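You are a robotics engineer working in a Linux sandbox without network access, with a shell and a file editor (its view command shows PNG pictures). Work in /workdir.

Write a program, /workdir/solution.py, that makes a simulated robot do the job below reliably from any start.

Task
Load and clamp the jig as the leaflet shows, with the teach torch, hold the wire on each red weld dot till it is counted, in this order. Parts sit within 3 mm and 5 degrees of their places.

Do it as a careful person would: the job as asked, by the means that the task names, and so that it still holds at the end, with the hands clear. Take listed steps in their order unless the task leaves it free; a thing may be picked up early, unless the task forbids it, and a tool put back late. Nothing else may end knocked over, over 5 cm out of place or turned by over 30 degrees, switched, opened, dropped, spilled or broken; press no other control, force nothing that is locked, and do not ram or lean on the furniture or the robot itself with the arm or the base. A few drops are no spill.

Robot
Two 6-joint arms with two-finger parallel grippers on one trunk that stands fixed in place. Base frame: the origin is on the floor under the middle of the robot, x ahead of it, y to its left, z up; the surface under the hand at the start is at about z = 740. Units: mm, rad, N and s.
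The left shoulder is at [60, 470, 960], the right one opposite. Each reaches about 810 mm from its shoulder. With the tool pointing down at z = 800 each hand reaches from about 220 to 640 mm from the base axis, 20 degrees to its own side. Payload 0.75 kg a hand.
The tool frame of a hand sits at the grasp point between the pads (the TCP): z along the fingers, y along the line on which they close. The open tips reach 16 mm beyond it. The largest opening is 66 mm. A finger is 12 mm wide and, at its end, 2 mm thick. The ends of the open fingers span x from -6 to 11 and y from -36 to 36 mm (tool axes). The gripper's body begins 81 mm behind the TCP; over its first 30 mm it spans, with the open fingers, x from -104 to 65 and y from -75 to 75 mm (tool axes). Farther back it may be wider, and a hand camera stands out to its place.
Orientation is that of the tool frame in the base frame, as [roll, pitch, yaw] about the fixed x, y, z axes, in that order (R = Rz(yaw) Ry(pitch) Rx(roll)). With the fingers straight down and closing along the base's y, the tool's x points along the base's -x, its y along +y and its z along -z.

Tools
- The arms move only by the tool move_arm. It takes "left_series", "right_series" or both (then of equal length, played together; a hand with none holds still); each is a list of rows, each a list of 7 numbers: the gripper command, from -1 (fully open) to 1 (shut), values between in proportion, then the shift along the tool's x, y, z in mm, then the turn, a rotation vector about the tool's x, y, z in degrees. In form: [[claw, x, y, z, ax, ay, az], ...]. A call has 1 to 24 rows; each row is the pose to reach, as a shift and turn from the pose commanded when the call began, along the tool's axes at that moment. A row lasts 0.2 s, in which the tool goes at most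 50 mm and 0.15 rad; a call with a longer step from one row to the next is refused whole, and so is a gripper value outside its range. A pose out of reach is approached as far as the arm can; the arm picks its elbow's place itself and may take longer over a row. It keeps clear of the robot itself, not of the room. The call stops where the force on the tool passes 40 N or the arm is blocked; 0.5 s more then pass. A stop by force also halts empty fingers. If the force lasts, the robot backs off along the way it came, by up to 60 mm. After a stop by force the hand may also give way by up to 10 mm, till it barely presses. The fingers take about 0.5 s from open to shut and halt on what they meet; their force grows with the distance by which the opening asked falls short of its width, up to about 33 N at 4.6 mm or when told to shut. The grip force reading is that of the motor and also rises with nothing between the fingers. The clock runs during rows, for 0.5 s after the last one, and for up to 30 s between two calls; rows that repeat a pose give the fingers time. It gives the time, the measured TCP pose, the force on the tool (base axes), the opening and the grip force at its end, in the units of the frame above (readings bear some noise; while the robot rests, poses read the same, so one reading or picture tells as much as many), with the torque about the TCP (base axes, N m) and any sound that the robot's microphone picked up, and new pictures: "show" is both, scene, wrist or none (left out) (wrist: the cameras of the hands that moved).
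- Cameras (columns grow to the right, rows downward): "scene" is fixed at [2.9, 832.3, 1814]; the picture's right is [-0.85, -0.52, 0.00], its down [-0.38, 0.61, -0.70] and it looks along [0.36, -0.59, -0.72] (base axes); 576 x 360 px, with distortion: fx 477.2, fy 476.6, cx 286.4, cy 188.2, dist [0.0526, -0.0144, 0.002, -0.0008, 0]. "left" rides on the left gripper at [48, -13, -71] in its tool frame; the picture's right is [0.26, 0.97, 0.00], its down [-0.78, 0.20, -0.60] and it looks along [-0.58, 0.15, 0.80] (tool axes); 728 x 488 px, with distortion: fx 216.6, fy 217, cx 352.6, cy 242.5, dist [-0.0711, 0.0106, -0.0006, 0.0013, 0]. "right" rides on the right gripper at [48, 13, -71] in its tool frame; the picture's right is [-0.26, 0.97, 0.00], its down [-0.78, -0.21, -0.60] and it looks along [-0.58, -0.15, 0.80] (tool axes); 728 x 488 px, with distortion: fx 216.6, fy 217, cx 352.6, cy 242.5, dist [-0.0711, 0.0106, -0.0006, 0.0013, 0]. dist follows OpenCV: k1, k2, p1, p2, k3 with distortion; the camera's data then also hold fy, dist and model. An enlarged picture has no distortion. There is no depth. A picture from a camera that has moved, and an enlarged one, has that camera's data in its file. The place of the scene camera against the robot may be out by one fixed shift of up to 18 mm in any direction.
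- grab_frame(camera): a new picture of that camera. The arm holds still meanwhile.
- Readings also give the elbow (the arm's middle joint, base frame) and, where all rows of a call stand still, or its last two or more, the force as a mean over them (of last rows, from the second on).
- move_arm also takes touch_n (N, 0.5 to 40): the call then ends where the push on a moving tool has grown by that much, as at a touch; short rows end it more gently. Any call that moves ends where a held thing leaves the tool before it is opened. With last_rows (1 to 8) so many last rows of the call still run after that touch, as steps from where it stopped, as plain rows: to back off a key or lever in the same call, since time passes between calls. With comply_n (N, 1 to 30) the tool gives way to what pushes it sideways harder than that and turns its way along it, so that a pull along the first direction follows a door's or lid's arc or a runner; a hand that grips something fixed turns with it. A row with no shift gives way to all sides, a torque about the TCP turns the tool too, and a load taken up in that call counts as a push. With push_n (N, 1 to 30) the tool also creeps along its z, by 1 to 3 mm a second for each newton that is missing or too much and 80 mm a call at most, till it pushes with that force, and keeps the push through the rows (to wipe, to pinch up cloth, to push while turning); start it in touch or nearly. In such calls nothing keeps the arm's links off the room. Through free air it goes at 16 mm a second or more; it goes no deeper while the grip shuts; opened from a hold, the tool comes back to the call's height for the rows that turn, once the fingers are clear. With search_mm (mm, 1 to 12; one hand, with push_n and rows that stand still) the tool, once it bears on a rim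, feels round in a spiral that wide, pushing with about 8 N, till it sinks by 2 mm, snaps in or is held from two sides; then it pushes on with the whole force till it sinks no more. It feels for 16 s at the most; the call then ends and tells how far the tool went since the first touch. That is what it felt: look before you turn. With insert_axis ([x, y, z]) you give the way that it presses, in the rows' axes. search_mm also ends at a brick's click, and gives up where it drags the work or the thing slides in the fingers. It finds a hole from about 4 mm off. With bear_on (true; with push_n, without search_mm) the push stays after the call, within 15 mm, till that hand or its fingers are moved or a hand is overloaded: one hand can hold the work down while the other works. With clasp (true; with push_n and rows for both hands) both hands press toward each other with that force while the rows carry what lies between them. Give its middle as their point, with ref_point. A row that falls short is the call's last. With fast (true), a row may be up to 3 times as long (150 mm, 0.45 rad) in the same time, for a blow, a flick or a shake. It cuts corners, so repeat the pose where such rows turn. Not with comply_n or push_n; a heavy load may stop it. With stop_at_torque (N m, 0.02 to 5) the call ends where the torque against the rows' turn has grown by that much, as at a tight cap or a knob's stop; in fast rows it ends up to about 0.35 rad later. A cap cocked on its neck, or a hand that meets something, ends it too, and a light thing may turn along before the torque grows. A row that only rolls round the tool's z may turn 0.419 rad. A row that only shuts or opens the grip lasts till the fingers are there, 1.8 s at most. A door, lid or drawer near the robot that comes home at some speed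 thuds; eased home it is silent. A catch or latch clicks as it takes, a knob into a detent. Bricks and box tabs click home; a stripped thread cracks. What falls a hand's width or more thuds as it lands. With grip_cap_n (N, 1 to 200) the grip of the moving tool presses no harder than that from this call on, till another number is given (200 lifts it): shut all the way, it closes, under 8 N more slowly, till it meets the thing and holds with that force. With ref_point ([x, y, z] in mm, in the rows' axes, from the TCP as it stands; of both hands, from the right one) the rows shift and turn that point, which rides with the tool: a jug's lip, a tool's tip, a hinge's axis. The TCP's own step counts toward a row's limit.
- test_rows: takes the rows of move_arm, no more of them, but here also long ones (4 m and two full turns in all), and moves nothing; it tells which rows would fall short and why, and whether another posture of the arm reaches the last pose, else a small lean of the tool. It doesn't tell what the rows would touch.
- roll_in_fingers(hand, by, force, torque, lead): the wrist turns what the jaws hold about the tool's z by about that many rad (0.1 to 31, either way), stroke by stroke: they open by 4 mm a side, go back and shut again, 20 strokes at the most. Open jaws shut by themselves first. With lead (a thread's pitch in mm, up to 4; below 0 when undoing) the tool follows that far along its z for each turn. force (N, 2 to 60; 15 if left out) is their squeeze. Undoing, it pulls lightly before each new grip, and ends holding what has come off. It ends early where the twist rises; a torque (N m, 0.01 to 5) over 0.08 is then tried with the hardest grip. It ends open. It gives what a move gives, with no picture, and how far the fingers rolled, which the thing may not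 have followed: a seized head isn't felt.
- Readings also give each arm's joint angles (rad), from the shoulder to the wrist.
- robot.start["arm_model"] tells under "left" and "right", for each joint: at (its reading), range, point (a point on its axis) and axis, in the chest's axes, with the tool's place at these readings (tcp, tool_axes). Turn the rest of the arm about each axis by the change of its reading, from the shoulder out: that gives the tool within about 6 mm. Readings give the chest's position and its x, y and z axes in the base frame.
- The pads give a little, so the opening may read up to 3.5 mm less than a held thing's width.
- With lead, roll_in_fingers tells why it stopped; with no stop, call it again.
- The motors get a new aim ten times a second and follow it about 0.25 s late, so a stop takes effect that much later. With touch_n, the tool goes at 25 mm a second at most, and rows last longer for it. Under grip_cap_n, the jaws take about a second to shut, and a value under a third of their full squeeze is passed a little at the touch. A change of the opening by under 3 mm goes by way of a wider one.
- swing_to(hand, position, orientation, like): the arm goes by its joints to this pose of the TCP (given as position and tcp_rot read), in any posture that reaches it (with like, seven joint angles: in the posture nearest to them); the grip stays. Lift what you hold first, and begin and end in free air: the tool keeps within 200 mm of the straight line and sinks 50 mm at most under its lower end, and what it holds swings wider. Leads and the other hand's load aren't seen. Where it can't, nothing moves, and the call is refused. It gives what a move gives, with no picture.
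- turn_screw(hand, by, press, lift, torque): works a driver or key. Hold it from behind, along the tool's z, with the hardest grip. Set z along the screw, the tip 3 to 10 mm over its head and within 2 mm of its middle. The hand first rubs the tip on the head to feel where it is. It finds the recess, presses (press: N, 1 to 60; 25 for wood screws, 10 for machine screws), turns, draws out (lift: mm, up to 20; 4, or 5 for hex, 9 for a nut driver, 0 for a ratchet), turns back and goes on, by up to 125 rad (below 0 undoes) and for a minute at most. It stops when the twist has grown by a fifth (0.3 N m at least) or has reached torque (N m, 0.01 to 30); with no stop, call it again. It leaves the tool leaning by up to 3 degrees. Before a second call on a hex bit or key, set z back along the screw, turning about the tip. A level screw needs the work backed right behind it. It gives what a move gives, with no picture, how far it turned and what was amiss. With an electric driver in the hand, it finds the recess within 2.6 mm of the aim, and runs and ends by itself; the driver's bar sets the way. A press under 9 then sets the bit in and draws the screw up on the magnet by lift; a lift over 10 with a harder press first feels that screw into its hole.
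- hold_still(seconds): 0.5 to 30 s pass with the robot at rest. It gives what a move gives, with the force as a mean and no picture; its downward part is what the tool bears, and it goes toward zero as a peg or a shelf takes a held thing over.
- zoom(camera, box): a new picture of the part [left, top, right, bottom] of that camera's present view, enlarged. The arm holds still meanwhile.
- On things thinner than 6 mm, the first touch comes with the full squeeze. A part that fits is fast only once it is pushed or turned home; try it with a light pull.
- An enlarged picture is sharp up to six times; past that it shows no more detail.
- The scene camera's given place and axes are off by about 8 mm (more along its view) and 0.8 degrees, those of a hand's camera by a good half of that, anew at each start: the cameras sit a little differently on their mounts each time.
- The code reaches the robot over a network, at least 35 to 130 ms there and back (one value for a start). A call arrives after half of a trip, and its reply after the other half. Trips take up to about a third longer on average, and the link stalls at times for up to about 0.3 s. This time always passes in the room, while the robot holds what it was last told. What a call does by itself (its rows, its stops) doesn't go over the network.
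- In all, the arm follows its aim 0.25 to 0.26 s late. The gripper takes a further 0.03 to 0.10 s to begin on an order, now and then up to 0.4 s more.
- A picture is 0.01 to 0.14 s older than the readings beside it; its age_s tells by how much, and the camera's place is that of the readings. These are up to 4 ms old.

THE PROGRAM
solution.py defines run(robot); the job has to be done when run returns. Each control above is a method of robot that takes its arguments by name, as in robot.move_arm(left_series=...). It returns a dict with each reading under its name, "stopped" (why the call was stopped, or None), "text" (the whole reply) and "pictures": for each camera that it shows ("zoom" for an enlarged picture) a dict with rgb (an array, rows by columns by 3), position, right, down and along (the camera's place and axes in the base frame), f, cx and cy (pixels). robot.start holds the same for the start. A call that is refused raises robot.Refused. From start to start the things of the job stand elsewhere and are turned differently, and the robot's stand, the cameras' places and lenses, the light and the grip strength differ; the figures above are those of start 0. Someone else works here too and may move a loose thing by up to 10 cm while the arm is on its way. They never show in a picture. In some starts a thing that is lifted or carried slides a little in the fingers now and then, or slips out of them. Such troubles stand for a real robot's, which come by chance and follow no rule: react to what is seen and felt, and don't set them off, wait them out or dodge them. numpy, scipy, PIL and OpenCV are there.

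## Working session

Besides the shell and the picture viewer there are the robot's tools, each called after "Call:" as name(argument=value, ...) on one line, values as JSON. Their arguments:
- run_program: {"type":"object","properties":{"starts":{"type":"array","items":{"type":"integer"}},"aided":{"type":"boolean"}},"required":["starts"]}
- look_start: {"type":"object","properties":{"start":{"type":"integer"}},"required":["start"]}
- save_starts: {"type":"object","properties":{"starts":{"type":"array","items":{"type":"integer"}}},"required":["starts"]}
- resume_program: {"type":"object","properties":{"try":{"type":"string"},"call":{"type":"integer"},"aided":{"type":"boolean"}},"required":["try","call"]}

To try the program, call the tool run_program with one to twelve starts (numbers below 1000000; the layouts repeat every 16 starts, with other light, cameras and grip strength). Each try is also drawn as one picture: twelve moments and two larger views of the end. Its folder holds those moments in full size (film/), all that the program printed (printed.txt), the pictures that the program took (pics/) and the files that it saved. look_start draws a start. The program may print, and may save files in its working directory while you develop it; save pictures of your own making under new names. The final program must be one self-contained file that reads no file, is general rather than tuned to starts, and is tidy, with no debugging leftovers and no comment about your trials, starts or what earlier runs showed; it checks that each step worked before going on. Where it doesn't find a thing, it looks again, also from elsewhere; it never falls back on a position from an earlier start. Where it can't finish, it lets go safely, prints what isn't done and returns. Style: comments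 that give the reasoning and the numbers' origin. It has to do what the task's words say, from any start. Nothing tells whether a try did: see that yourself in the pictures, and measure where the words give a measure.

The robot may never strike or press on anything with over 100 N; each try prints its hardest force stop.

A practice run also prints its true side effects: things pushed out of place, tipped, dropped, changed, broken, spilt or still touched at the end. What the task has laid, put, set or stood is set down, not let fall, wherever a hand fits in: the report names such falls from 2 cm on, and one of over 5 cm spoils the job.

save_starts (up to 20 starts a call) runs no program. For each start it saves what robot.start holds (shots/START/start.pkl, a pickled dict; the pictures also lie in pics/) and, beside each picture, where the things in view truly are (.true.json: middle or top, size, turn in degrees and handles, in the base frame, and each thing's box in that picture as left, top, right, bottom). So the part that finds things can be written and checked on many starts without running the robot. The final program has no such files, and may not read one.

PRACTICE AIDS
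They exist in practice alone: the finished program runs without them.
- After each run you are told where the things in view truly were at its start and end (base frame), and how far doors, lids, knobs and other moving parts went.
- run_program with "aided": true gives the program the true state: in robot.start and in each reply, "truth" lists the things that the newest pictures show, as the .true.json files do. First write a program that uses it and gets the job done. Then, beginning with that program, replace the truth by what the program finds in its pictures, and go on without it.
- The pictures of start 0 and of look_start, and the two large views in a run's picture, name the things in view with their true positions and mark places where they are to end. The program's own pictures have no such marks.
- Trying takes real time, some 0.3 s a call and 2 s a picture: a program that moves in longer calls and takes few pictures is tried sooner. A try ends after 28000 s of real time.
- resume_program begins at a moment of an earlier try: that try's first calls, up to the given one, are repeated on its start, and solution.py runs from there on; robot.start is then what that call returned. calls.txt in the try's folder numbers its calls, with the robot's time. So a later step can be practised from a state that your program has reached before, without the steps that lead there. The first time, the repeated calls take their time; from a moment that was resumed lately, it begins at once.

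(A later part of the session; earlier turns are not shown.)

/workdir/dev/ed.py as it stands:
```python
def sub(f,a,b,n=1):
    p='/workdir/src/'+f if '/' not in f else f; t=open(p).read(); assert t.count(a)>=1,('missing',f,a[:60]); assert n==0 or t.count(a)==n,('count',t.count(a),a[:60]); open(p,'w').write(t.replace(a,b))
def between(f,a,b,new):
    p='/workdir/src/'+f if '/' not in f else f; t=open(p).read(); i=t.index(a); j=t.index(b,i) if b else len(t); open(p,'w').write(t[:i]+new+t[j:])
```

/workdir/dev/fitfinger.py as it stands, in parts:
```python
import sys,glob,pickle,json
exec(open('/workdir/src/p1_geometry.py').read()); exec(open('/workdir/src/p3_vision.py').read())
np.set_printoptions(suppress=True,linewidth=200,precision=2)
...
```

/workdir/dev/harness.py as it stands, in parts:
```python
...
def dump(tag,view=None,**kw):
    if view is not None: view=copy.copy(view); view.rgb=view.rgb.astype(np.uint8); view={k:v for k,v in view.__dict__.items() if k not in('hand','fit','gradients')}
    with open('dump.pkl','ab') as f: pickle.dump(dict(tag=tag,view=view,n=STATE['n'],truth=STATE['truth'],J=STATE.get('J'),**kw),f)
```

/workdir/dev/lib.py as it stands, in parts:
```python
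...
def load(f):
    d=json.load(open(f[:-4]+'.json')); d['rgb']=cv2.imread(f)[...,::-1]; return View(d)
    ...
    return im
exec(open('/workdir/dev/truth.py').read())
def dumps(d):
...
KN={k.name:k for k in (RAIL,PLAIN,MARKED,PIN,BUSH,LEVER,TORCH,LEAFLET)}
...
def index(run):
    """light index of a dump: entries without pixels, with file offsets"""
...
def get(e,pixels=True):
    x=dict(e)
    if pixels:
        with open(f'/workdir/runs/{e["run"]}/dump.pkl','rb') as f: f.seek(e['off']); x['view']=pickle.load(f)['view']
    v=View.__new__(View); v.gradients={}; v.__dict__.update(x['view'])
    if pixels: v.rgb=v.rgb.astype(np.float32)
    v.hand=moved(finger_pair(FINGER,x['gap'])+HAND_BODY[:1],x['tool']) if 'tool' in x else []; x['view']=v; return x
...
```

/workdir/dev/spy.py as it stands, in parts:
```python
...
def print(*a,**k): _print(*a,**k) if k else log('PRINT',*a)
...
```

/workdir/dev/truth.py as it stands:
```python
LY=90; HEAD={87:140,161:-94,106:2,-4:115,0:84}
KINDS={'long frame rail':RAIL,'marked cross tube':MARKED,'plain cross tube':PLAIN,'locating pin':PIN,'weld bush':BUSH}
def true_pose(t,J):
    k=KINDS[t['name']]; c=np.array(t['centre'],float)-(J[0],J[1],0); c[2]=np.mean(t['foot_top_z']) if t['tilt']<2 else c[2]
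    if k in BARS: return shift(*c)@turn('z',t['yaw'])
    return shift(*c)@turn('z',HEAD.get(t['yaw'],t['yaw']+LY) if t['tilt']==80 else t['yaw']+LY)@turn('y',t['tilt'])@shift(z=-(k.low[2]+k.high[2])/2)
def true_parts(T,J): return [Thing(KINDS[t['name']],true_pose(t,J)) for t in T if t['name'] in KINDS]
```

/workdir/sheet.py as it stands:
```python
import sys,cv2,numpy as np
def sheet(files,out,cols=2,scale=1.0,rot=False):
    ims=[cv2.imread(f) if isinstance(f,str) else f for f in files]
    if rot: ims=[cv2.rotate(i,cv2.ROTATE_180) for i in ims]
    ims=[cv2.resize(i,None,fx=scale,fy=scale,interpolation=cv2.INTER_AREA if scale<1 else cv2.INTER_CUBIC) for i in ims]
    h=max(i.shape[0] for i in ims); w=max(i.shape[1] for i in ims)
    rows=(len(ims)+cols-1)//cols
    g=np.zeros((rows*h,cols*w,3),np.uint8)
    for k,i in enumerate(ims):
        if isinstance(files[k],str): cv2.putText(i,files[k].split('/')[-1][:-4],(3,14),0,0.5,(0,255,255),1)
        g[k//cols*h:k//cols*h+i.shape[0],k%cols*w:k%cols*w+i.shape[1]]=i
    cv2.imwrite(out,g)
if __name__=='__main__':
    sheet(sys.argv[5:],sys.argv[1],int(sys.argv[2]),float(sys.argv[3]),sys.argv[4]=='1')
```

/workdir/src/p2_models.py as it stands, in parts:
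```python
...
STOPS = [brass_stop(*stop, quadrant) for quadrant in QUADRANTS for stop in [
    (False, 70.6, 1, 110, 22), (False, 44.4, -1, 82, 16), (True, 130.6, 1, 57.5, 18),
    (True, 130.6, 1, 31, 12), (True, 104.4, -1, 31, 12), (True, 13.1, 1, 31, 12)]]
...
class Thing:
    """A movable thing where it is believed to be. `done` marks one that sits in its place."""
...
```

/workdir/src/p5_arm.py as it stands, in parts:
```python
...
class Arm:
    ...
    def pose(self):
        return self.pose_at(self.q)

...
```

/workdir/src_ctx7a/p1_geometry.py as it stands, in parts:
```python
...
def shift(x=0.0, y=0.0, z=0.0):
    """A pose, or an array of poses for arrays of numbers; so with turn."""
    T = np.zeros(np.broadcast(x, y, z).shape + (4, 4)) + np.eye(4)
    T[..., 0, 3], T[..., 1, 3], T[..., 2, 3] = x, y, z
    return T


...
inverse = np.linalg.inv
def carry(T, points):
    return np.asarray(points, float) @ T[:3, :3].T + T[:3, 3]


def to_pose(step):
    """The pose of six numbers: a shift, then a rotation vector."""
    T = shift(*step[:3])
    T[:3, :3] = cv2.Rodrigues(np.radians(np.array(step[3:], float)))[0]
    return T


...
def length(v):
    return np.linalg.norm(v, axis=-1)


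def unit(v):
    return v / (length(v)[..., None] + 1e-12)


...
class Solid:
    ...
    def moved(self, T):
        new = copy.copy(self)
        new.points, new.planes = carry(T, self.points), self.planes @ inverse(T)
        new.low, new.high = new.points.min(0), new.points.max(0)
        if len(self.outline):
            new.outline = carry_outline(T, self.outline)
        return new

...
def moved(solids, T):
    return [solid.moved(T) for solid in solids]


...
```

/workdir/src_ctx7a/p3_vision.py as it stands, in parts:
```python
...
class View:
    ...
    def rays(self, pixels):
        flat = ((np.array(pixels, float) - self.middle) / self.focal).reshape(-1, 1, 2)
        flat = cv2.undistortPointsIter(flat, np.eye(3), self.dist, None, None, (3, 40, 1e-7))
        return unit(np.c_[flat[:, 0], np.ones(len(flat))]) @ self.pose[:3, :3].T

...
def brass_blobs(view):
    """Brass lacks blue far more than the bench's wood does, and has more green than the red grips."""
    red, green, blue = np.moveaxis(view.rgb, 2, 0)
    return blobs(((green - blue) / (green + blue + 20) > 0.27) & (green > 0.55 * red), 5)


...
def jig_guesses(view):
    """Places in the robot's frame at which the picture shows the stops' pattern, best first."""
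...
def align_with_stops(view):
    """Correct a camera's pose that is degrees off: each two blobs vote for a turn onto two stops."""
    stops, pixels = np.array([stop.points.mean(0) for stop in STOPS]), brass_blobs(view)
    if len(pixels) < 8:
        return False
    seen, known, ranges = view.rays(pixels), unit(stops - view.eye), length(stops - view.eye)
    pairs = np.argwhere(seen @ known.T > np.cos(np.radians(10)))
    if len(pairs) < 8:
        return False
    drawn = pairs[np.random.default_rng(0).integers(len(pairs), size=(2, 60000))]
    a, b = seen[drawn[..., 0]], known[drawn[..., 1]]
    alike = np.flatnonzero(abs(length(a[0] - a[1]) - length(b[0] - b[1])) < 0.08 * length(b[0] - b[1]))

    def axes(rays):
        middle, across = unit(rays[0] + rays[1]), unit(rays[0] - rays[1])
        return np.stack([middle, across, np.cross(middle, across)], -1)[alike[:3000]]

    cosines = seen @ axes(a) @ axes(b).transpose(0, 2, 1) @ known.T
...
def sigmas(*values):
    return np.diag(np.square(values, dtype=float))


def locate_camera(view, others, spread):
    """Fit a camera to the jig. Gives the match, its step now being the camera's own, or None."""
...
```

View /workdir/runs/016_start102/film.png

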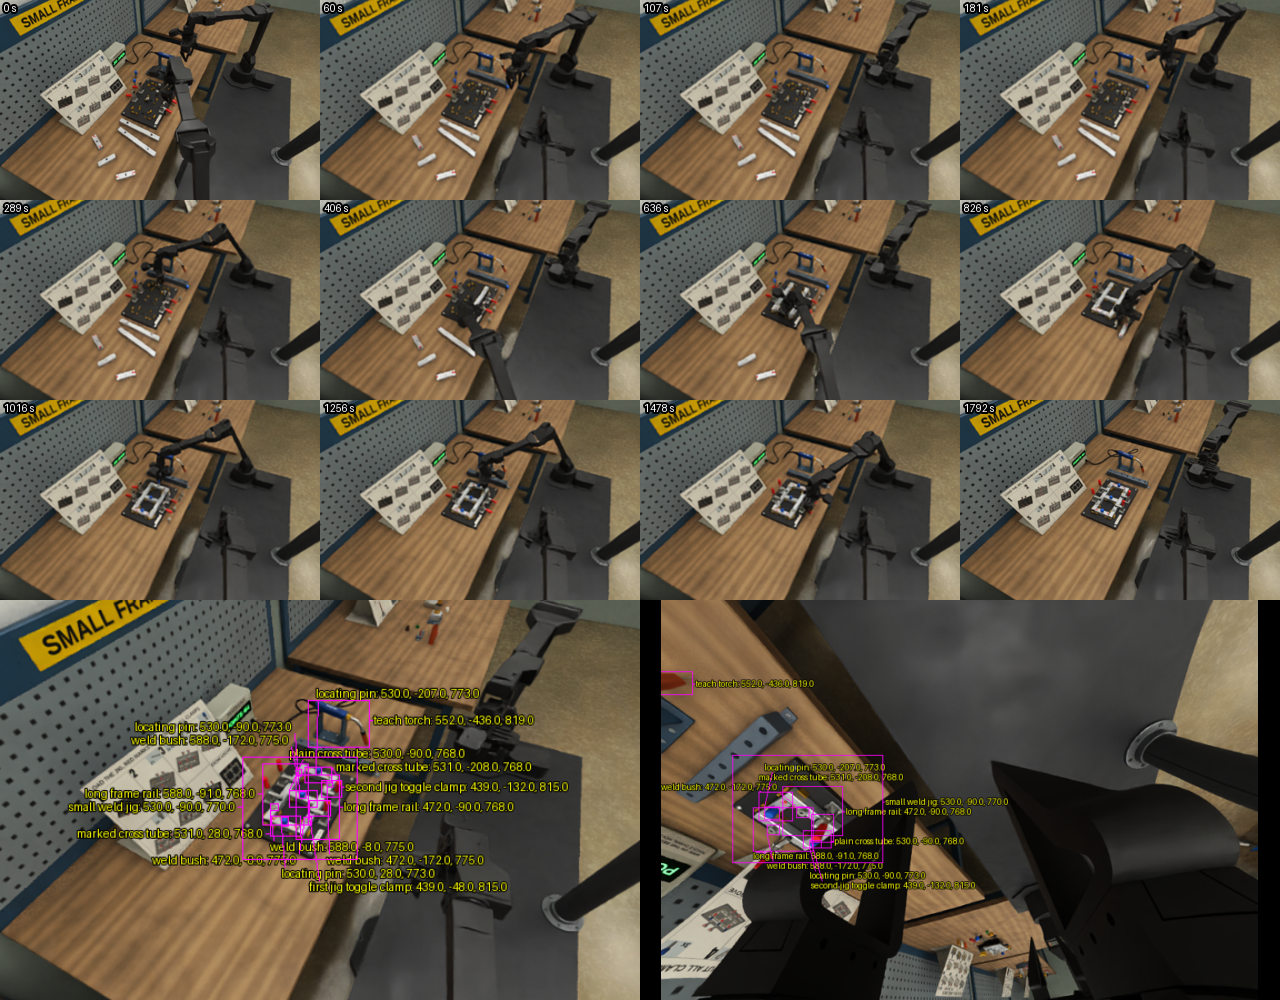

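```bash
cd /workdir/dev; export OMP_NUM_THREADS=1 OPENBLAS_NUM_THREADS=1; cat > b_first.py <<'E'
# first-look calibration with large artificial errors
import sys; sys.path.insert(0,'/workdir/dev')
from lib import *
rng=np.random.default_rng(1); res=[]; t0=time.time()
for run in sorted(x.split('/')[-2] for x in glob.glob('/workdir/runs/01[36]_*/dump.pkl'))[int(sys.argv[1])::2]:
    I=[e for e in index(run) if e['tag']!='zoom']; out=[]
    for side in ('left','right'):
        E=[e for e in I if e['side']==side][:1]
        for e in E:
            d=get(e); v=d['view']; so=sum([Thing(KN[a],p).solids for a,p in d['things'] if a in('clamp','torch','leaflet')],[]); P0=v.pose; H0=v.hand
            def tryit(P):
                v.pose=P; v.hand=moved(H0,P@inverse(P0)); return locate_camera(v,so,sigmas(20,20,20,4,4,4))
            f=tryit(P0); Pt=v.pose; s='%s %s%s '%(side[0],f and round(f.share,2),f.step.round() if f and length(f.step)>3 else '')
            for k in range(6 if f else 0):
                ang=(6,9,12,14,16,18)[k]; g=tryit(Pt@shift(z=-130)@to_pose(np.r_[rng.normal(0,14,3),unit(rng.normal(size=3))*ang])@shift(z=130))
                s+='-' if not g else '+' if length((v.pose-Pt)[:3,3])<3 else 'X'
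            out.append(s)
    print(run,*out)
print(time.time()-t0)
E
cat > /tmp/e.py <<'E'
import sys; sys.path.insert(0,'/workdir/dev')
from ed import *
f='p3_vision.py'
sub(f,"np.cos(np.radians(10)))","np.cos(np.radians(25)))")
sub(f,"size=(2, 60000))]","size=(2, 100000))]")
E
python3 b_first.py 0 >/tmp/a & python3 b_first.py 1 > /tmp/b; wait; cat /tmp/a /tmp/b
```

```text
013_start16 l 0.84 ++---- r 0.85 ++----
013_start26 l 0.83 +--+X- r 0.85 ++----
016_start101 l 0.82 ++---- r 0.78 +----+
016_start103 l 0.8 ++++-- r 0.87 +++---
016_start106 l 0.82 ++-X--
016_start109 l 0.82 +--X-- r 0.82 +----+
016_start111 l 0.83 +----- r 0.84 -++---
016_start114 l 0.86 ++--+-
4.752342224121094
013_start25 l 0.76 ++---- r 0.83 ++-X--
013_start29 l 0.85 ++-++- r 0.84 ++----
016_start102 l 0.79 ++---- r 0.86 +X---+
016_start105 l None 
016_start107 l 0.79 +++--- r 0.81 +++--+
016_start110 l 0.83 +X-X--
016_start113 l None  r None 
016_start115 l 0.82 +--X--
3.529435634613037
```

```bash
cd /workdir/dev; export OMP_NUM_THREADS=1 OPENBLAS_NUM_THREADS=1; cat > /tmp/e.py <<'E'
import sys; sys.path.insert(0,'/workdir/dev')
from ed import *
f='p3_vision.py'
between(f,"def align_with_stops","def sigmas",'''def align_with_stops(view):
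    """Correct a camera's pose that is up to 20 degrees and some centimetres off.

    Any two blobs, laid on two stops that are as far apart, give a turn; the best turns are refined.
    """
    def axes(rays):
        middle, across = unit(rays[0] + rays[1]), unit(rays[0] - rays[1])
        return np.stack([middle, across, np.cross(middle, across)], -1)

    def misses(step, start):
        """From each stop to the nearest blob, levelling off at 6 mm since some stops are hidden."""
        sights = carry(inverse(start @ to_pose(step)), stops)
        gaps = seen[(sights @ seen.T).argmax(1)] * length(sights)[:, None] - sights
        return np.r_[(gaps / np.hypot(length(gaps), 6)[:, None]).ravel(), step[:3] / 50]

    pixels = brass_blobs(view)
    if len(pixels) < 8:
        return False
    seen = view.rays(pixels) @ view.pose[:3, :3]
    stops = carry(inverse(view.pose), [stop.points.mean(0) for stop in STOPS])
    pairs = np.argwhere(seen @ unit(stops).T > np.cos(np.radians(28)))
    if len(set(pairs[:, 0])) < 8:
        return False
    drawn = pairs[np.random.default_rng(0).integers(len(pairs), size=(2, 80000))]
    a, b = seen[drawn[..., 0]], unit(stops)[drawn[..., 1]]
    alike = np.argsort(abs(length(a[0] - a[1]) - length(b[0] - b[1])) + 0.2 * length(a[0] - a[1] - b[0] + b[1])
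                       > 0.2 * length(b[0] - b[1]) - 0.01, kind='stable')[:3000]
    turns = axes(b[:, alike]) @ axes(a[:, alike]).transpose(0, 2, 1)
    scores = [np.maximum((unit(stops) @ turned @ seen.T).max(1), np.cos(np.radians(2))).sum() for turned in turns]
    starts = [to_pose(np.r_[0, 0, 0, spin])
              for spin in Rotation.from_matrix(turns[np.argsort(scores)[-60::3]]).as_rotvec(degrees=True)]
    fit, start = min(((least_squares(misses, np.zeros(6), x_scale=[5] * 3 + [1] * 3, ftol=1e-4, args=[start]), start)
                      for start in starts), key=lambda pair: pair[0].cost)
    view.pose = view.pose @ start @ to_pose(fit.x)
    return len(stops) - 2 * fit.cost > 7  # about the number of stops that are hit


''')
E
python3 /tmp/e.py; python3 b_first.py 0 >/tmp/a & python3 b_first.py 1 > /tmp/b; wait; cat /tmp/a /tmp/b
```

```text
013_start16 l 0.83 +++++- r 0.85 ++++++
013_start26 l 0.83 ++++++ r 0.85 ++X++-
016_start101 l 0.83 ++++++ r 0.78 +++-X+
016_start103 l 0.79 +++++X r 0.87 ++++++
016_start106 l 0.82 ++++++
016_start109 l 0.82 ++++++ r 0.82 ++++X+
016_start111 l 0.83 ++++++ r 0.84 ++++++
016_start114 l 0.86 ++++++
13.023710012435913
013_start25 l 0.76 +++++- r 0.84 ++++++
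013_start29 l 0.86 ++++++ r 0.84 ++X++-
016_start102 l 0.79 ++++++ r 0.86 +++X-+
016_start105 l 0.79[72. 45.  5.  1.  2.  4.] ++++++
016_start107 l 0.79 ++++-+ r 0.81 ++++++
016_start110 l 0.84 ++++++
016_start113 l 0.67[ 49. -44.  26.  -1.  -3.   1.] ++++++ r 0.77[-40.  44.  10.   3.  -1.   4.] XXXXXX
016_start115 l 0.82 +++++-
12.015056133270264
```

```bash
cd /workdir/dev; export OMP_NUM_THREADS=1 OPENBLAS_NUM_THREADS=1; sed -i "s/else 'X'/else 'X(%.0f %.2f)'%(length((v.pose-Pt)[:3,3]),g.share)/" b_first.py; python3 b_first.py 0 >/tmp/a & python3 b_first.py 1 > /tmp/b; wait; cat /tmp/a /tmp/b | grep X; cat > /tmp/s.py <<'E'
import sys; sys.path.insert(0,'/workdir/dev')
from lib import *
for d in sorted(glob.glob('/workdir/runs/016*')):
    F=sorted(glob.glob(d+'/pics/*scene*.png'))
    e=index(d.split('/')[-1])[0]; v=load(F[min(1,len(F)-1)]); print(d[-3:],F[:2][-1][-14:],e['J'][:2],[(g[:2,3]-e['J'][:2]).tolist() for g in jig_guesses(v)])
E
python3 /tmp/s.py
```

```text
013_start26 l 0.83 ++++++ r 0.85 ++X(9 0.67)++-
016_start101 l 0.83 ++++++ r 0.78 +++-X(3 0.67)+
016_start103 l 0.79 +++++X(12 0.69) r 0.87 ++++++
016_start109 l 0.82 ++++++ r 0.82 ++++X(7 0.72)+
013_start29 l 0.86 ++++++ r 0.84 ++X(4 0.79)++-
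016_start102 l 0.79 ++++++ r 0.86 +++X(4 0.83)-+
016_start113 l 0.67[ 49. -44.  26.  -1.  -3.   1.] ++++++ r 0.77[-40.  44.  10.   3.  -1.   4.] X(5 0.76)X(6 0.74)X(5 0.71)X(6 0.73)X(7 0.72)X(5 0.69)
101 /008_scene.png [430. -90.] [[-4.0, -12.0], [-6.0, 208.0], [-116.0, -206.0]]
102 /008_scene.png [530. -90.] [[6.0, 8.0], [6.0, -258.0], [6.0, 226.0]]
103 /007_scene.png [480.  60.] [[-10.0, 2.0], [-8.0, 274.0], [-116.0, 2.0]]
105 /009_scene.png [ 480. -140.] [[-74.0, 44.0], [-74.0, -222.0], [28.0, 252.0]]
106 /007_scene.png [430. 110.] [[-8.0, 18.0], [-8.0, -254.0], [-8.0, 288.0]]
107 /008_scene.png [ 480. -240.] [[4.0, 4.0], [6.0, 278.0], [-102.0, -208.0]]
109 /008_scene.png [480.  60.] [[-20.0, -18.0], [-22.0, 250.0], [-124.0, -226.0]]
110 /007_scene.png [480.  60.] [[12.0, -12.0], [14.0, 208.0], [-88.0, 200.0]]
111 /008_scene.png [ 430. -190.] [[-10.0, 8.0], [-8.0, 126.0], [-6.0, 240.0]]
113 /009_scene.png [ 530. -190.] [[-22.0, -58.0], [-124.0, -264.0], [82.0, -50.0]]
114 /007_scene.png [480. -40.] [[-14.0, -26.0], [-16.0, 196.0], [82.0, 184.0]]
115 /007_scene.png [480. -40.] [[0.0, -14.0], [2.0, -288.0], [0.0, 102.0]]
```

```bash
cd /workdir; ls; wc -l src/*
```

```text
dev
log.txt
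pics
runs
sheet.py
shots
solution.py
src
src_ctx3
src_ctx5
src_ctx6a
src_ctx7a
start0
v
   189 src/p1_geometry.py
   157 src/p2_models.py
   280 src/p3_vision.py
   193 src/p4_parts.py
   273 src/p5_arm.py
   214 src/p6_plan.py
   165 src/p7_cell.py
   276 src/p8_load.py
   111 src/p9_clamps.py
   159 src/pa_torch.py
  2017 total
```

```bash
cd /workdir; cat src/p1_geometry.py src/p2_models.py
```

```text
"""Load and clamp the weld jig, then teach its four weld dots with the torch.

The leaflet's order is: two rails, three cross tubes (marked ones at the ends, marks up),
three pins, four bushes, four clamps. The teach unit adds: wire on the dot, nozzle down, 1 s.

The arms' readings are degrees off, but the fits are half a millimetre. So all work is done in
the jig's frame: each hand picture is matched to a model of the jig, which calibrates the arm
as it goes, and each part is measured before it is gripped and again in the fingers.

Units are mm and degrees. A pose is a 4 x 4 matrix. The jig's frame has its origin on the floor
under the middle of the plate, x away from the robot, y along the rails.
"""
import copy
import itertools

import cv2
import numpy as np
from scipy.optimize import least_squares
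from scipy.spatial import ConvexHull
from scipy.spatial.transform import Rotation


# ------------------------------------------------------------------ poses and solids

def shift(x=0.0, y=0.0, z=0.0):
    """A pose, or an array of poses for arrays of numbers; so with turn."""
    T = np.zeros(np.broadcast(x, y, z).shape + (4, 4)) + np.eye(4)
    T[..., 0, 3], T[..., 1, 3], T[..., 2, 3] = x, y, z
    return T


def turn(axis, degrees):
    i, j = {'x': (1, 2), 'y': (2, 0), 'z': (0, 1)}[axis]
    T = np.zeros(np.shape(degrees) + (4, 4)) + np.eye(4)
    T[..., i, i] = T[..., j, j] = np.cos(np.radians(degrees))
    T[..., j, i] = np.sin(np.radians(degrees))
    T[..., i, j] = -T[..., j, i]
    return T


inverse = np.linalg.inv


def carry(T, points):
    return np.asarray(points, float) @ T[:3, :3].T + T[:3, 3]


def to_pose(step):
    """The pose of six numbers: a shift, then a rotation vector."""
    T = shift(*step[:3])
    T[:3, :3] = cv2.Rodrigues(np.radians(np.array(step[3:], float)))[0]
    return T


def to_step(T):
    return np.r_[T[:3, 3], Rotation.from_matrix(T[:3, :3]).as_rotvec(degrees=True)]


def length(v):
    return np.linalg.norm(v, axis=-1)


def unit(v):
    return v / (length(v)[..., None] + 1e-12)


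def heading(v):
    return np.degrees(np.arctan2(v[..., 1], v[..., 0]))


def tilt(v):
    """The angle of a unit vector from straight up."""
    return np.degrees(np.arccos(np.clip(v[..., 2], -1, 1)))


def combinations(*values):
    """One array for each list of values, which together run through all their combinations."""
    return np.array(np.meshgrid(*values, indexing='ij'), float).reshape(len(values), -1)


# A tone weighs red, green and blue so that a material stands above what is around it.
# Bare metal mirrors its surroundings and has no tone: any change of colour may be its edge.
METAL = (0, 0, 0)
BRASS = (0.6, 0.6, -1.2)
DARK = (-0.8, -0.5, -0.2)
BLUE = (-0.8, -0.3, 1.1)
RED = (0.9, -1.3, 0.3)
SLATE = (-1.0, -0.2, 0.7)
PALE = (-0.2, 0.3, 0.9)


class Solid:
    """A convex body: an obstacle, a thing that hides others and, given a tone, an outline.

    An outline is an array of samples along edges, each of five vectors: the point, the edge's
    direction, the normals of the two faces that meet there, and the tone.
    """

    def __init__(self, corners, tone=None, spacing=5.0):
        corners = np.array(corners, float)
        hull = ConvexHull(corners)
        self.planes = np.unique(hull.equations.round(5) + 0.0, axis=0)
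        samples = []
        for i, k in itertools.product(range(len(hull.simplices)), range(3)):
            j = hull.neighbors[i, k]
            one, other = hull.equations[[i, j], :3]
            if i < j and one @ other < 0.9999:
                a, b = corners[np.delete(hull.simplices[i], k)]
                n = max(1, round(length(b - a) / spacing))
                samples += [(a + (b - a) * (s + 0.5) / n, unit(b - a), one, other, tone or METAL)
                            for s in range(n)]
        samples = np.array(samples, float)
        self.outline = samples if tone else samples[:0]
        points = np.r_[corners, samples[:, 0]]
        self.points = points[np.unique(points // (0.8 * spacing), axis=0, return_index=True)[1]]
        self.low, self.high = corners.min(0), corners.max(0)

    def moved(self, T):
        new = copy.copy(self)
        new.points, new.planes = carry(T, self.points), self.planes @ inverse(T)
        new.low, new.high = new.points.min(0), new.points.max(0)
        if len(self.outline):
            new.outline = carry_outline(T, self.outline)
        return new

    def distance(self, points):
        """Signed; too small beside corners, which errs on the safe side."""
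        return (points @ self.planes[:, :3].T + self.planes[:, 3]).max(-1)

    def hides(self, points, eye):
        """Which points lie behind the body. It is shrunk a little so as not to hide itself."""
        rate = (points - eye) @ self.planes[:, :3].T + 1e-9
        cross = -(self.planes @ (*eye, 1) + 0.25) / rate
        return np.where(rate < 0, cross, 0).max(1, initial=0) < np.where(rate > 0, cross, 1).min(1, initial=1)


def moved(solids, T):
    return [solid.moved(T) for solid in solids]


def bounds(solids):
    return np.array([[solid.low, solid.high] for solid in solids]).reshape(-1, 2, 3).transpose(1, 0, 2)


def clearance(ones, others, enough=20.0):
    """The least gap between two sets of solids, or `enough` if it is wider."""
    lows, highs = bounds(others)
    for one in ones:
        for i in np.flatnonzero(np.maximum(lows - one.high, one.low - highs).max(1) < max(enough, 0)):
            enough = min(enough, one.distance(others[i].points).min(),
                         others[i].distance(one.points).min())
    return enough


def carry_outline(T, outline):
    out = outline.copy()
    out[:, :4] = outline[:, :4] @ T[:3, :3].T
    out[:, 0] += T[:3, 3]
    return out


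def outline_of(solids, marks=()):
    return np.concatenate([solid.outline for solid in solids] + list(marks))


def box(xs, ys, zs, tone=None, spacing=5.0):
    return Solid(combinations(xs, ys, zs).T, tone, spacing)


def circle(n):
    angles = np.arange(n) * 2 * np.pi / n
    return np.c_[np.cos(angles), np.sin(angles), np.zeros(n)]


def turned(profile, tone=None):
    """A body of revolution about z, from (radius, z) pairs."""
    return Solid(np.concatenate([circle(20) * r + (0, 0, z) for r, z in profile]), tone, 2.5)


def mark(points, outward, tone):
    """The outline of a patch in a level face. Both normals point up and a hair outward."""
    outward = points * 0 + outward
    up = outward * 0.01 + (0, 0, 1)
    return np.stack([points, np.cross((0, 0, 1), outward), up, up, points * 0 + tone], 1)


def ring(centre, radius, tone):
    outward = circle(max(16, int(3 * radius)))
    return mark(outward * radius + centre, outward, tone)


# ------------------------------------------------------------------ the bench and its parts
# All sizes were measured from calibrated close-up pictures.

TABLE, PLATE, FRAME = 740.0, 756.0, 781.0  # heights of the bench, the plate and the loaded frame
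QUADRANTS = [(-1, 1), (-1, -1), (1, 1), (1, -1)]


def brass_stop(across_y, face, behind, middle, span, quadrant):
    """A stop 0.6 mm off a part's side, whose upper 8 mm slope back by 4 mm to lead the part in."""
    profile = [(0, 0), (0, 5.5), (4.1, 13.6), (8.8, 13.6), (8.8, 0)]
    corners = np.array([(face + behind * depth, middle + end * span / 2, PLATE + height)
                        for depth, height in profile for end in (-1, 1)])
    return Solid(corners[:, [1, 0, 2] if across_y else [0, 1, 2]] * (*quadrant, 1), BRASS)


STOPS = [brass_stop(*stop, quadrant) for quadrant in QUADRANTS for stop in [
    (False, 70.6, 1, 110, 22), (False, 44.4, -1, 82, 16), (True, 130.6, 1, 57.5, 18),
    (True, 130.6, 1, 31, 12), (True, 104.4, -1, 31, 12), (True, 13.1, 1, 31, 12)]]
BENCH_TOP = box((-228, 480), (-690, 690), (700, TABLE), spacing=200)
JIG_PLATE = box((-121.1, 121.1), (-174, 174), (TABLE, PLATE), DARK, 8)
CLAMP_BASES = [solid for x, y in QUADRANTS for solid in (
    box((x * 85, x * 111.2), (y * 24.6, y * 59.4), (PLATE, 761.5), PALE),
    box((x * 88, x * 108), (y * 31, y * 53), (761.5, 800)))]
TEACH_UNIT = box((364, 452), (-316, -89), (TABLE, 900), spacing=15)
FIXED = [BENCH_TOP, JIG_PLATE, *STOPS, *CLAMP_BASES, TEACH_UNIT,
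         box((-164, 144), (-252, -217), (TABLE, 780), SLATE, 8),  # the empty peg rack
         box((-15, 115), (-375, -315), (TABLE, 745)),  # the torch's rest, and its two forks
         *[box((x - 4, x + 4), (-373, -317), (745, 862)) for x in (5, 100)]]
BOLTS = [(x * 107.9, y * 161.8, PLATE + 1) for x, y in QUADRANTS]
JIG_OUTLINE = outline_of(FIXED, [*[ring((45 * k - 10, -234.5, 780), 6, DARK) for k in range(-3, 4)],
                                 *[ring((0, y, PLATE), 5, DARK) for y in (-117.5, 0, 117.5)],
                                 *[ring(bolt, 6.4, PALE) for bolt in BOLTS]])


class Kind:
    """The shape of a movable thing.

    Its `spins` are the turns that leave it the same. Its `rests` are the poses in which it stays
    on the level z = 0, the upright one first.
    """

    def __init__(self, name, solids, marks=(), spins=(shift(),), rests=()):
        self.name, self.solids, self.spins = name, solids, np.array(spins)
        self.outline = outline_of(solids, marks)
        self.points = np.concatenate([solid.points for solid in solids])
        self.low, self.high = self.points.min(0), self.points.max(0)
        self.corners = combinations(*zip(self.low, self.high)).T
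        self.rests = [shift(z=-carry(T, self.points)[:, 2].min()) @ T for T in rests]


def patch(middle, half_x, half_y, tone):
    """The outline of a level rectangle."""
    xs, ys = np.arange(2 - half_x, half_x - 1, 2.5), np.arange(1.5 - half_y, half_y - 1, 1.5)
    return np.concatenate([part for side in (-1, 1) for part in (
        mark(combinations(xs, [side * half_y], [0]).T + middle, (0, side, 0), tone),
        mark(combinations([side * half_x], ys, [0]).T + middle, (side, 0, 0), tone))])


def bar_kind(name, half, holes, marks=()):
    """A 25 mm square tube. Its frame lies at its middle, x along it, z through its holes."""
    section = [(a * y, b * z) for y, z in ((12.5, 10.5), (10.5, 12.5)) for a, b in QUADRANTS]
    body = Solid([(x, y, z) for x in (-half, half) for y, z in section], METAL, 3)
    rolls = turn('x', [0, 90, 180, 270])
    faces = [carry_outline(roll, patch((0, 0, 12.5), half, 10.5, PALE)) for roll in rolls]
    faces += [carry_outline(roll, ring((x, 0, 12.5), radius, DARK)) for roll in rolls[::2] for x, radius in holes]
    spins = [turn('z', yaw) @ turn('x', roll) for roll in ([0] if marks else [0, 180]) for yaw in (0, 180)]
    return Kind(name, [body], [*faces, *marks], spins, [*rolls, *turn('y', [-90, 90])])


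def peg_kind(name, head, stem, marks, lying):
    """Its frame lies under its head, z up its axis. It stands, lies, or stands on its head."""
    return Kind(name, [head, stem], marks, turn('z', np.arange(0, 360, 12)), turn('y', [0, lying, 180]))


DOT = 40.5  # from the middle of a marked tube
RAIL = bar_kind('rail', 130, [(-82, 6.3), (82, 6.3)])
PLAIN = bar_kind('plain tube', 44.5, [(0, 5.3)])
MARKED = bar_kind('marked tube', 44.5, [(0, 5.3)], [ring((x, 0, 12.5), 3.5, RED) for x in (-DOT, DOT)]
                  + [patch((x, 0, 12.5), 1, 9, RED) for x in (-33, 33)])
PIN = peg_kind('pin', turned([(8, 0), (10, 2), (10, 19), (8, 21)], BLUE),
               turned([(3.5, -37), (5, -34), (5, 0)], METAL), [ring((0, 0, 21), 8, PALE)], 82)
BUSH = peg_kind('bush', turned([(9, 0), (10, 1.2), (10, 11.6), (9.6, 12)], METAL),
                turned([(4.7, -24), (6, -22), (6, 0)], METAL),
                [ring((0, 0, 11.8), 9.9, PALE), ring((0, 0, 12), 3.8, METAL)], 80)
BARS, PEGS = (RAIL, MARKED, PLAIN), (PIN, BUSH)

# The parts' places in the leaflet's order, far ones first so that no hand reaches over a part.
SLOTS = [*[(RAIL, shift(x, 0, PLATE + 12.5) @ turn('z', 90)) for x in (57.5, -57.5)],
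         *[(kind, shift(0, y, PLATE + 12.5)) for kind, y in ((MARKED, 117.5), (PLAIN, 0), (MARKED, -117.5))],
         *[(PIN, shift(0, y, FRAME)) for y in (117.5, 0, -117.5)],
         *[(BUSH, shift(x, y, FRAME)) for y in (82, -82) for x in (57.5, -57.5)]]

# The leaflet is a board that leans back, behind the jig. Its frame lies at the middle of its foot.
LEAFLET = Kind('leaflet', [
    Solid([(x + thick, y, z) for x, z in ((0, 3), (146, 265)) for thick in (0, 2) for y in (-210, 210)], PALE, 12),
    Solid([(x, y, z) for x, z in ((5, 0), (150, 260), (195, 0)) for y in (-208, 208)], spacing=20)])

# A clamp's lever is one rigid L. Its frame lies at the pivot, x along the bar; when shut, z is up.
LEVER = Kind('clamp', [
    *moved([turned([(8.25, 27), (8.25, 65.4)], RED), box((-4, 4), (-6, 6), (0, 27))], turn('y', -7)),
    box((-6, 47), (-6, 6), (-5, 6)), turned([(6.5, -11), (6.5, -5), (4, 9)]).moved(shift(x=40.5))])
LEVER_OPEN = 100


def lever_pose(quadrant, angle):
    x, y = quadrant
    return shift(98 * x, 42 * y, 792) @ turn('z', 90 + 90 * x) @ turn('y', -angle)


# The torch's frame lies in its handle, x toward the cable. The wire's z points back up the nozzle.
TORCH_AT_REST = shift(40, -345, 858)
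WIRE = shift(-153.5, 0, -99) @ turn('y', 30)
TORCH = Kind('torch', [
    Solid([(15 + end * x, a * y, b * z) for x, y, z in ((60, 8, 9), (54, 14, 9), (54, 8, 15))
           for end in (-1, 1) for a, b in QUADRANTS], BLUE, 3),
    Solid([(x, y, z) for x in (-61, -46) for y, z, _ in circle(6) * 12.2], BRASS, 2),
    turned([(11.6, 75), (6.4, 103.5)], DARK).moved(turn('y', 90)),
    *moved([turned([(6.6, 13.5), (8.9, 30.5), (8.9, 59.5)], RED), turned([(9.3, 59.5), (9.3, 66)], DARK),
            turned([(1, 0), (1, 14)])], WIRE),
    Solid([(x, y, z) for y in (-6, 6) for x, z in (
        (-61, 6), (-61, -6), (-86, 3), (-108, -12), (-126, -39), (-115, -45))])])


class Thing:
    """A movable thing where it is believed to be. `done` marks one that sits in its place."""

    def __init__(self, kind, pose):
        self.kind, self.done = kind, False
        self.put(pose)

    def put(self, pose):
        self.pose, self.place = pose, pose[:3, 3]
        self.solids = moved(self.kind.solids, pose)


# The hand, in the tool's frame. A finger's y counts from half the opening.
FINGER_TIPS = np.array([3.5, 0, 16])
FINGER = Solid([(x, y, z) for z, xs, ys in [
    (16.3, (-1.5, 8.4), (0, 1.8)), (-25, (-16, 17), (4, 19.6)), (-55, (-26, 32), (5, 26)),
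    (-81, (-26, 30), (5, 26))] for x in xs for y in ys])
FINGER_END = Solid([(x, y, z) for z, xs, ys in [
    (16.8, (-1.5, 8.44), (0.08, 1.84)), (-25, (-15.95, 16.95), (3.96, 19.63))]
    for x in xs for y in ys], DARK, 1.5)
HAND_BODY = [box((-22, 22), (-77, 77), (-111, -81), spacing=10),  # the fingers' slide
             box((-32, 32), (-32, 32), (-235, -111), spacing=15),
             box((-112, -32), (-25, 25), (-135, -88), spacing=10),  # a bracket
             box((22, 68), (-26, 26), (-110, -73), spacing=10)]  # the camera


def finger_pair(finger, opening):
    return [finger.moved(np.diag([1, side, 1, 1]) @ shift(y=opening / 2)) for side in (-1, 1)]


def hand_solids(opening):
    return finger_pair(FINGER, opening) + HAND_BODY
```

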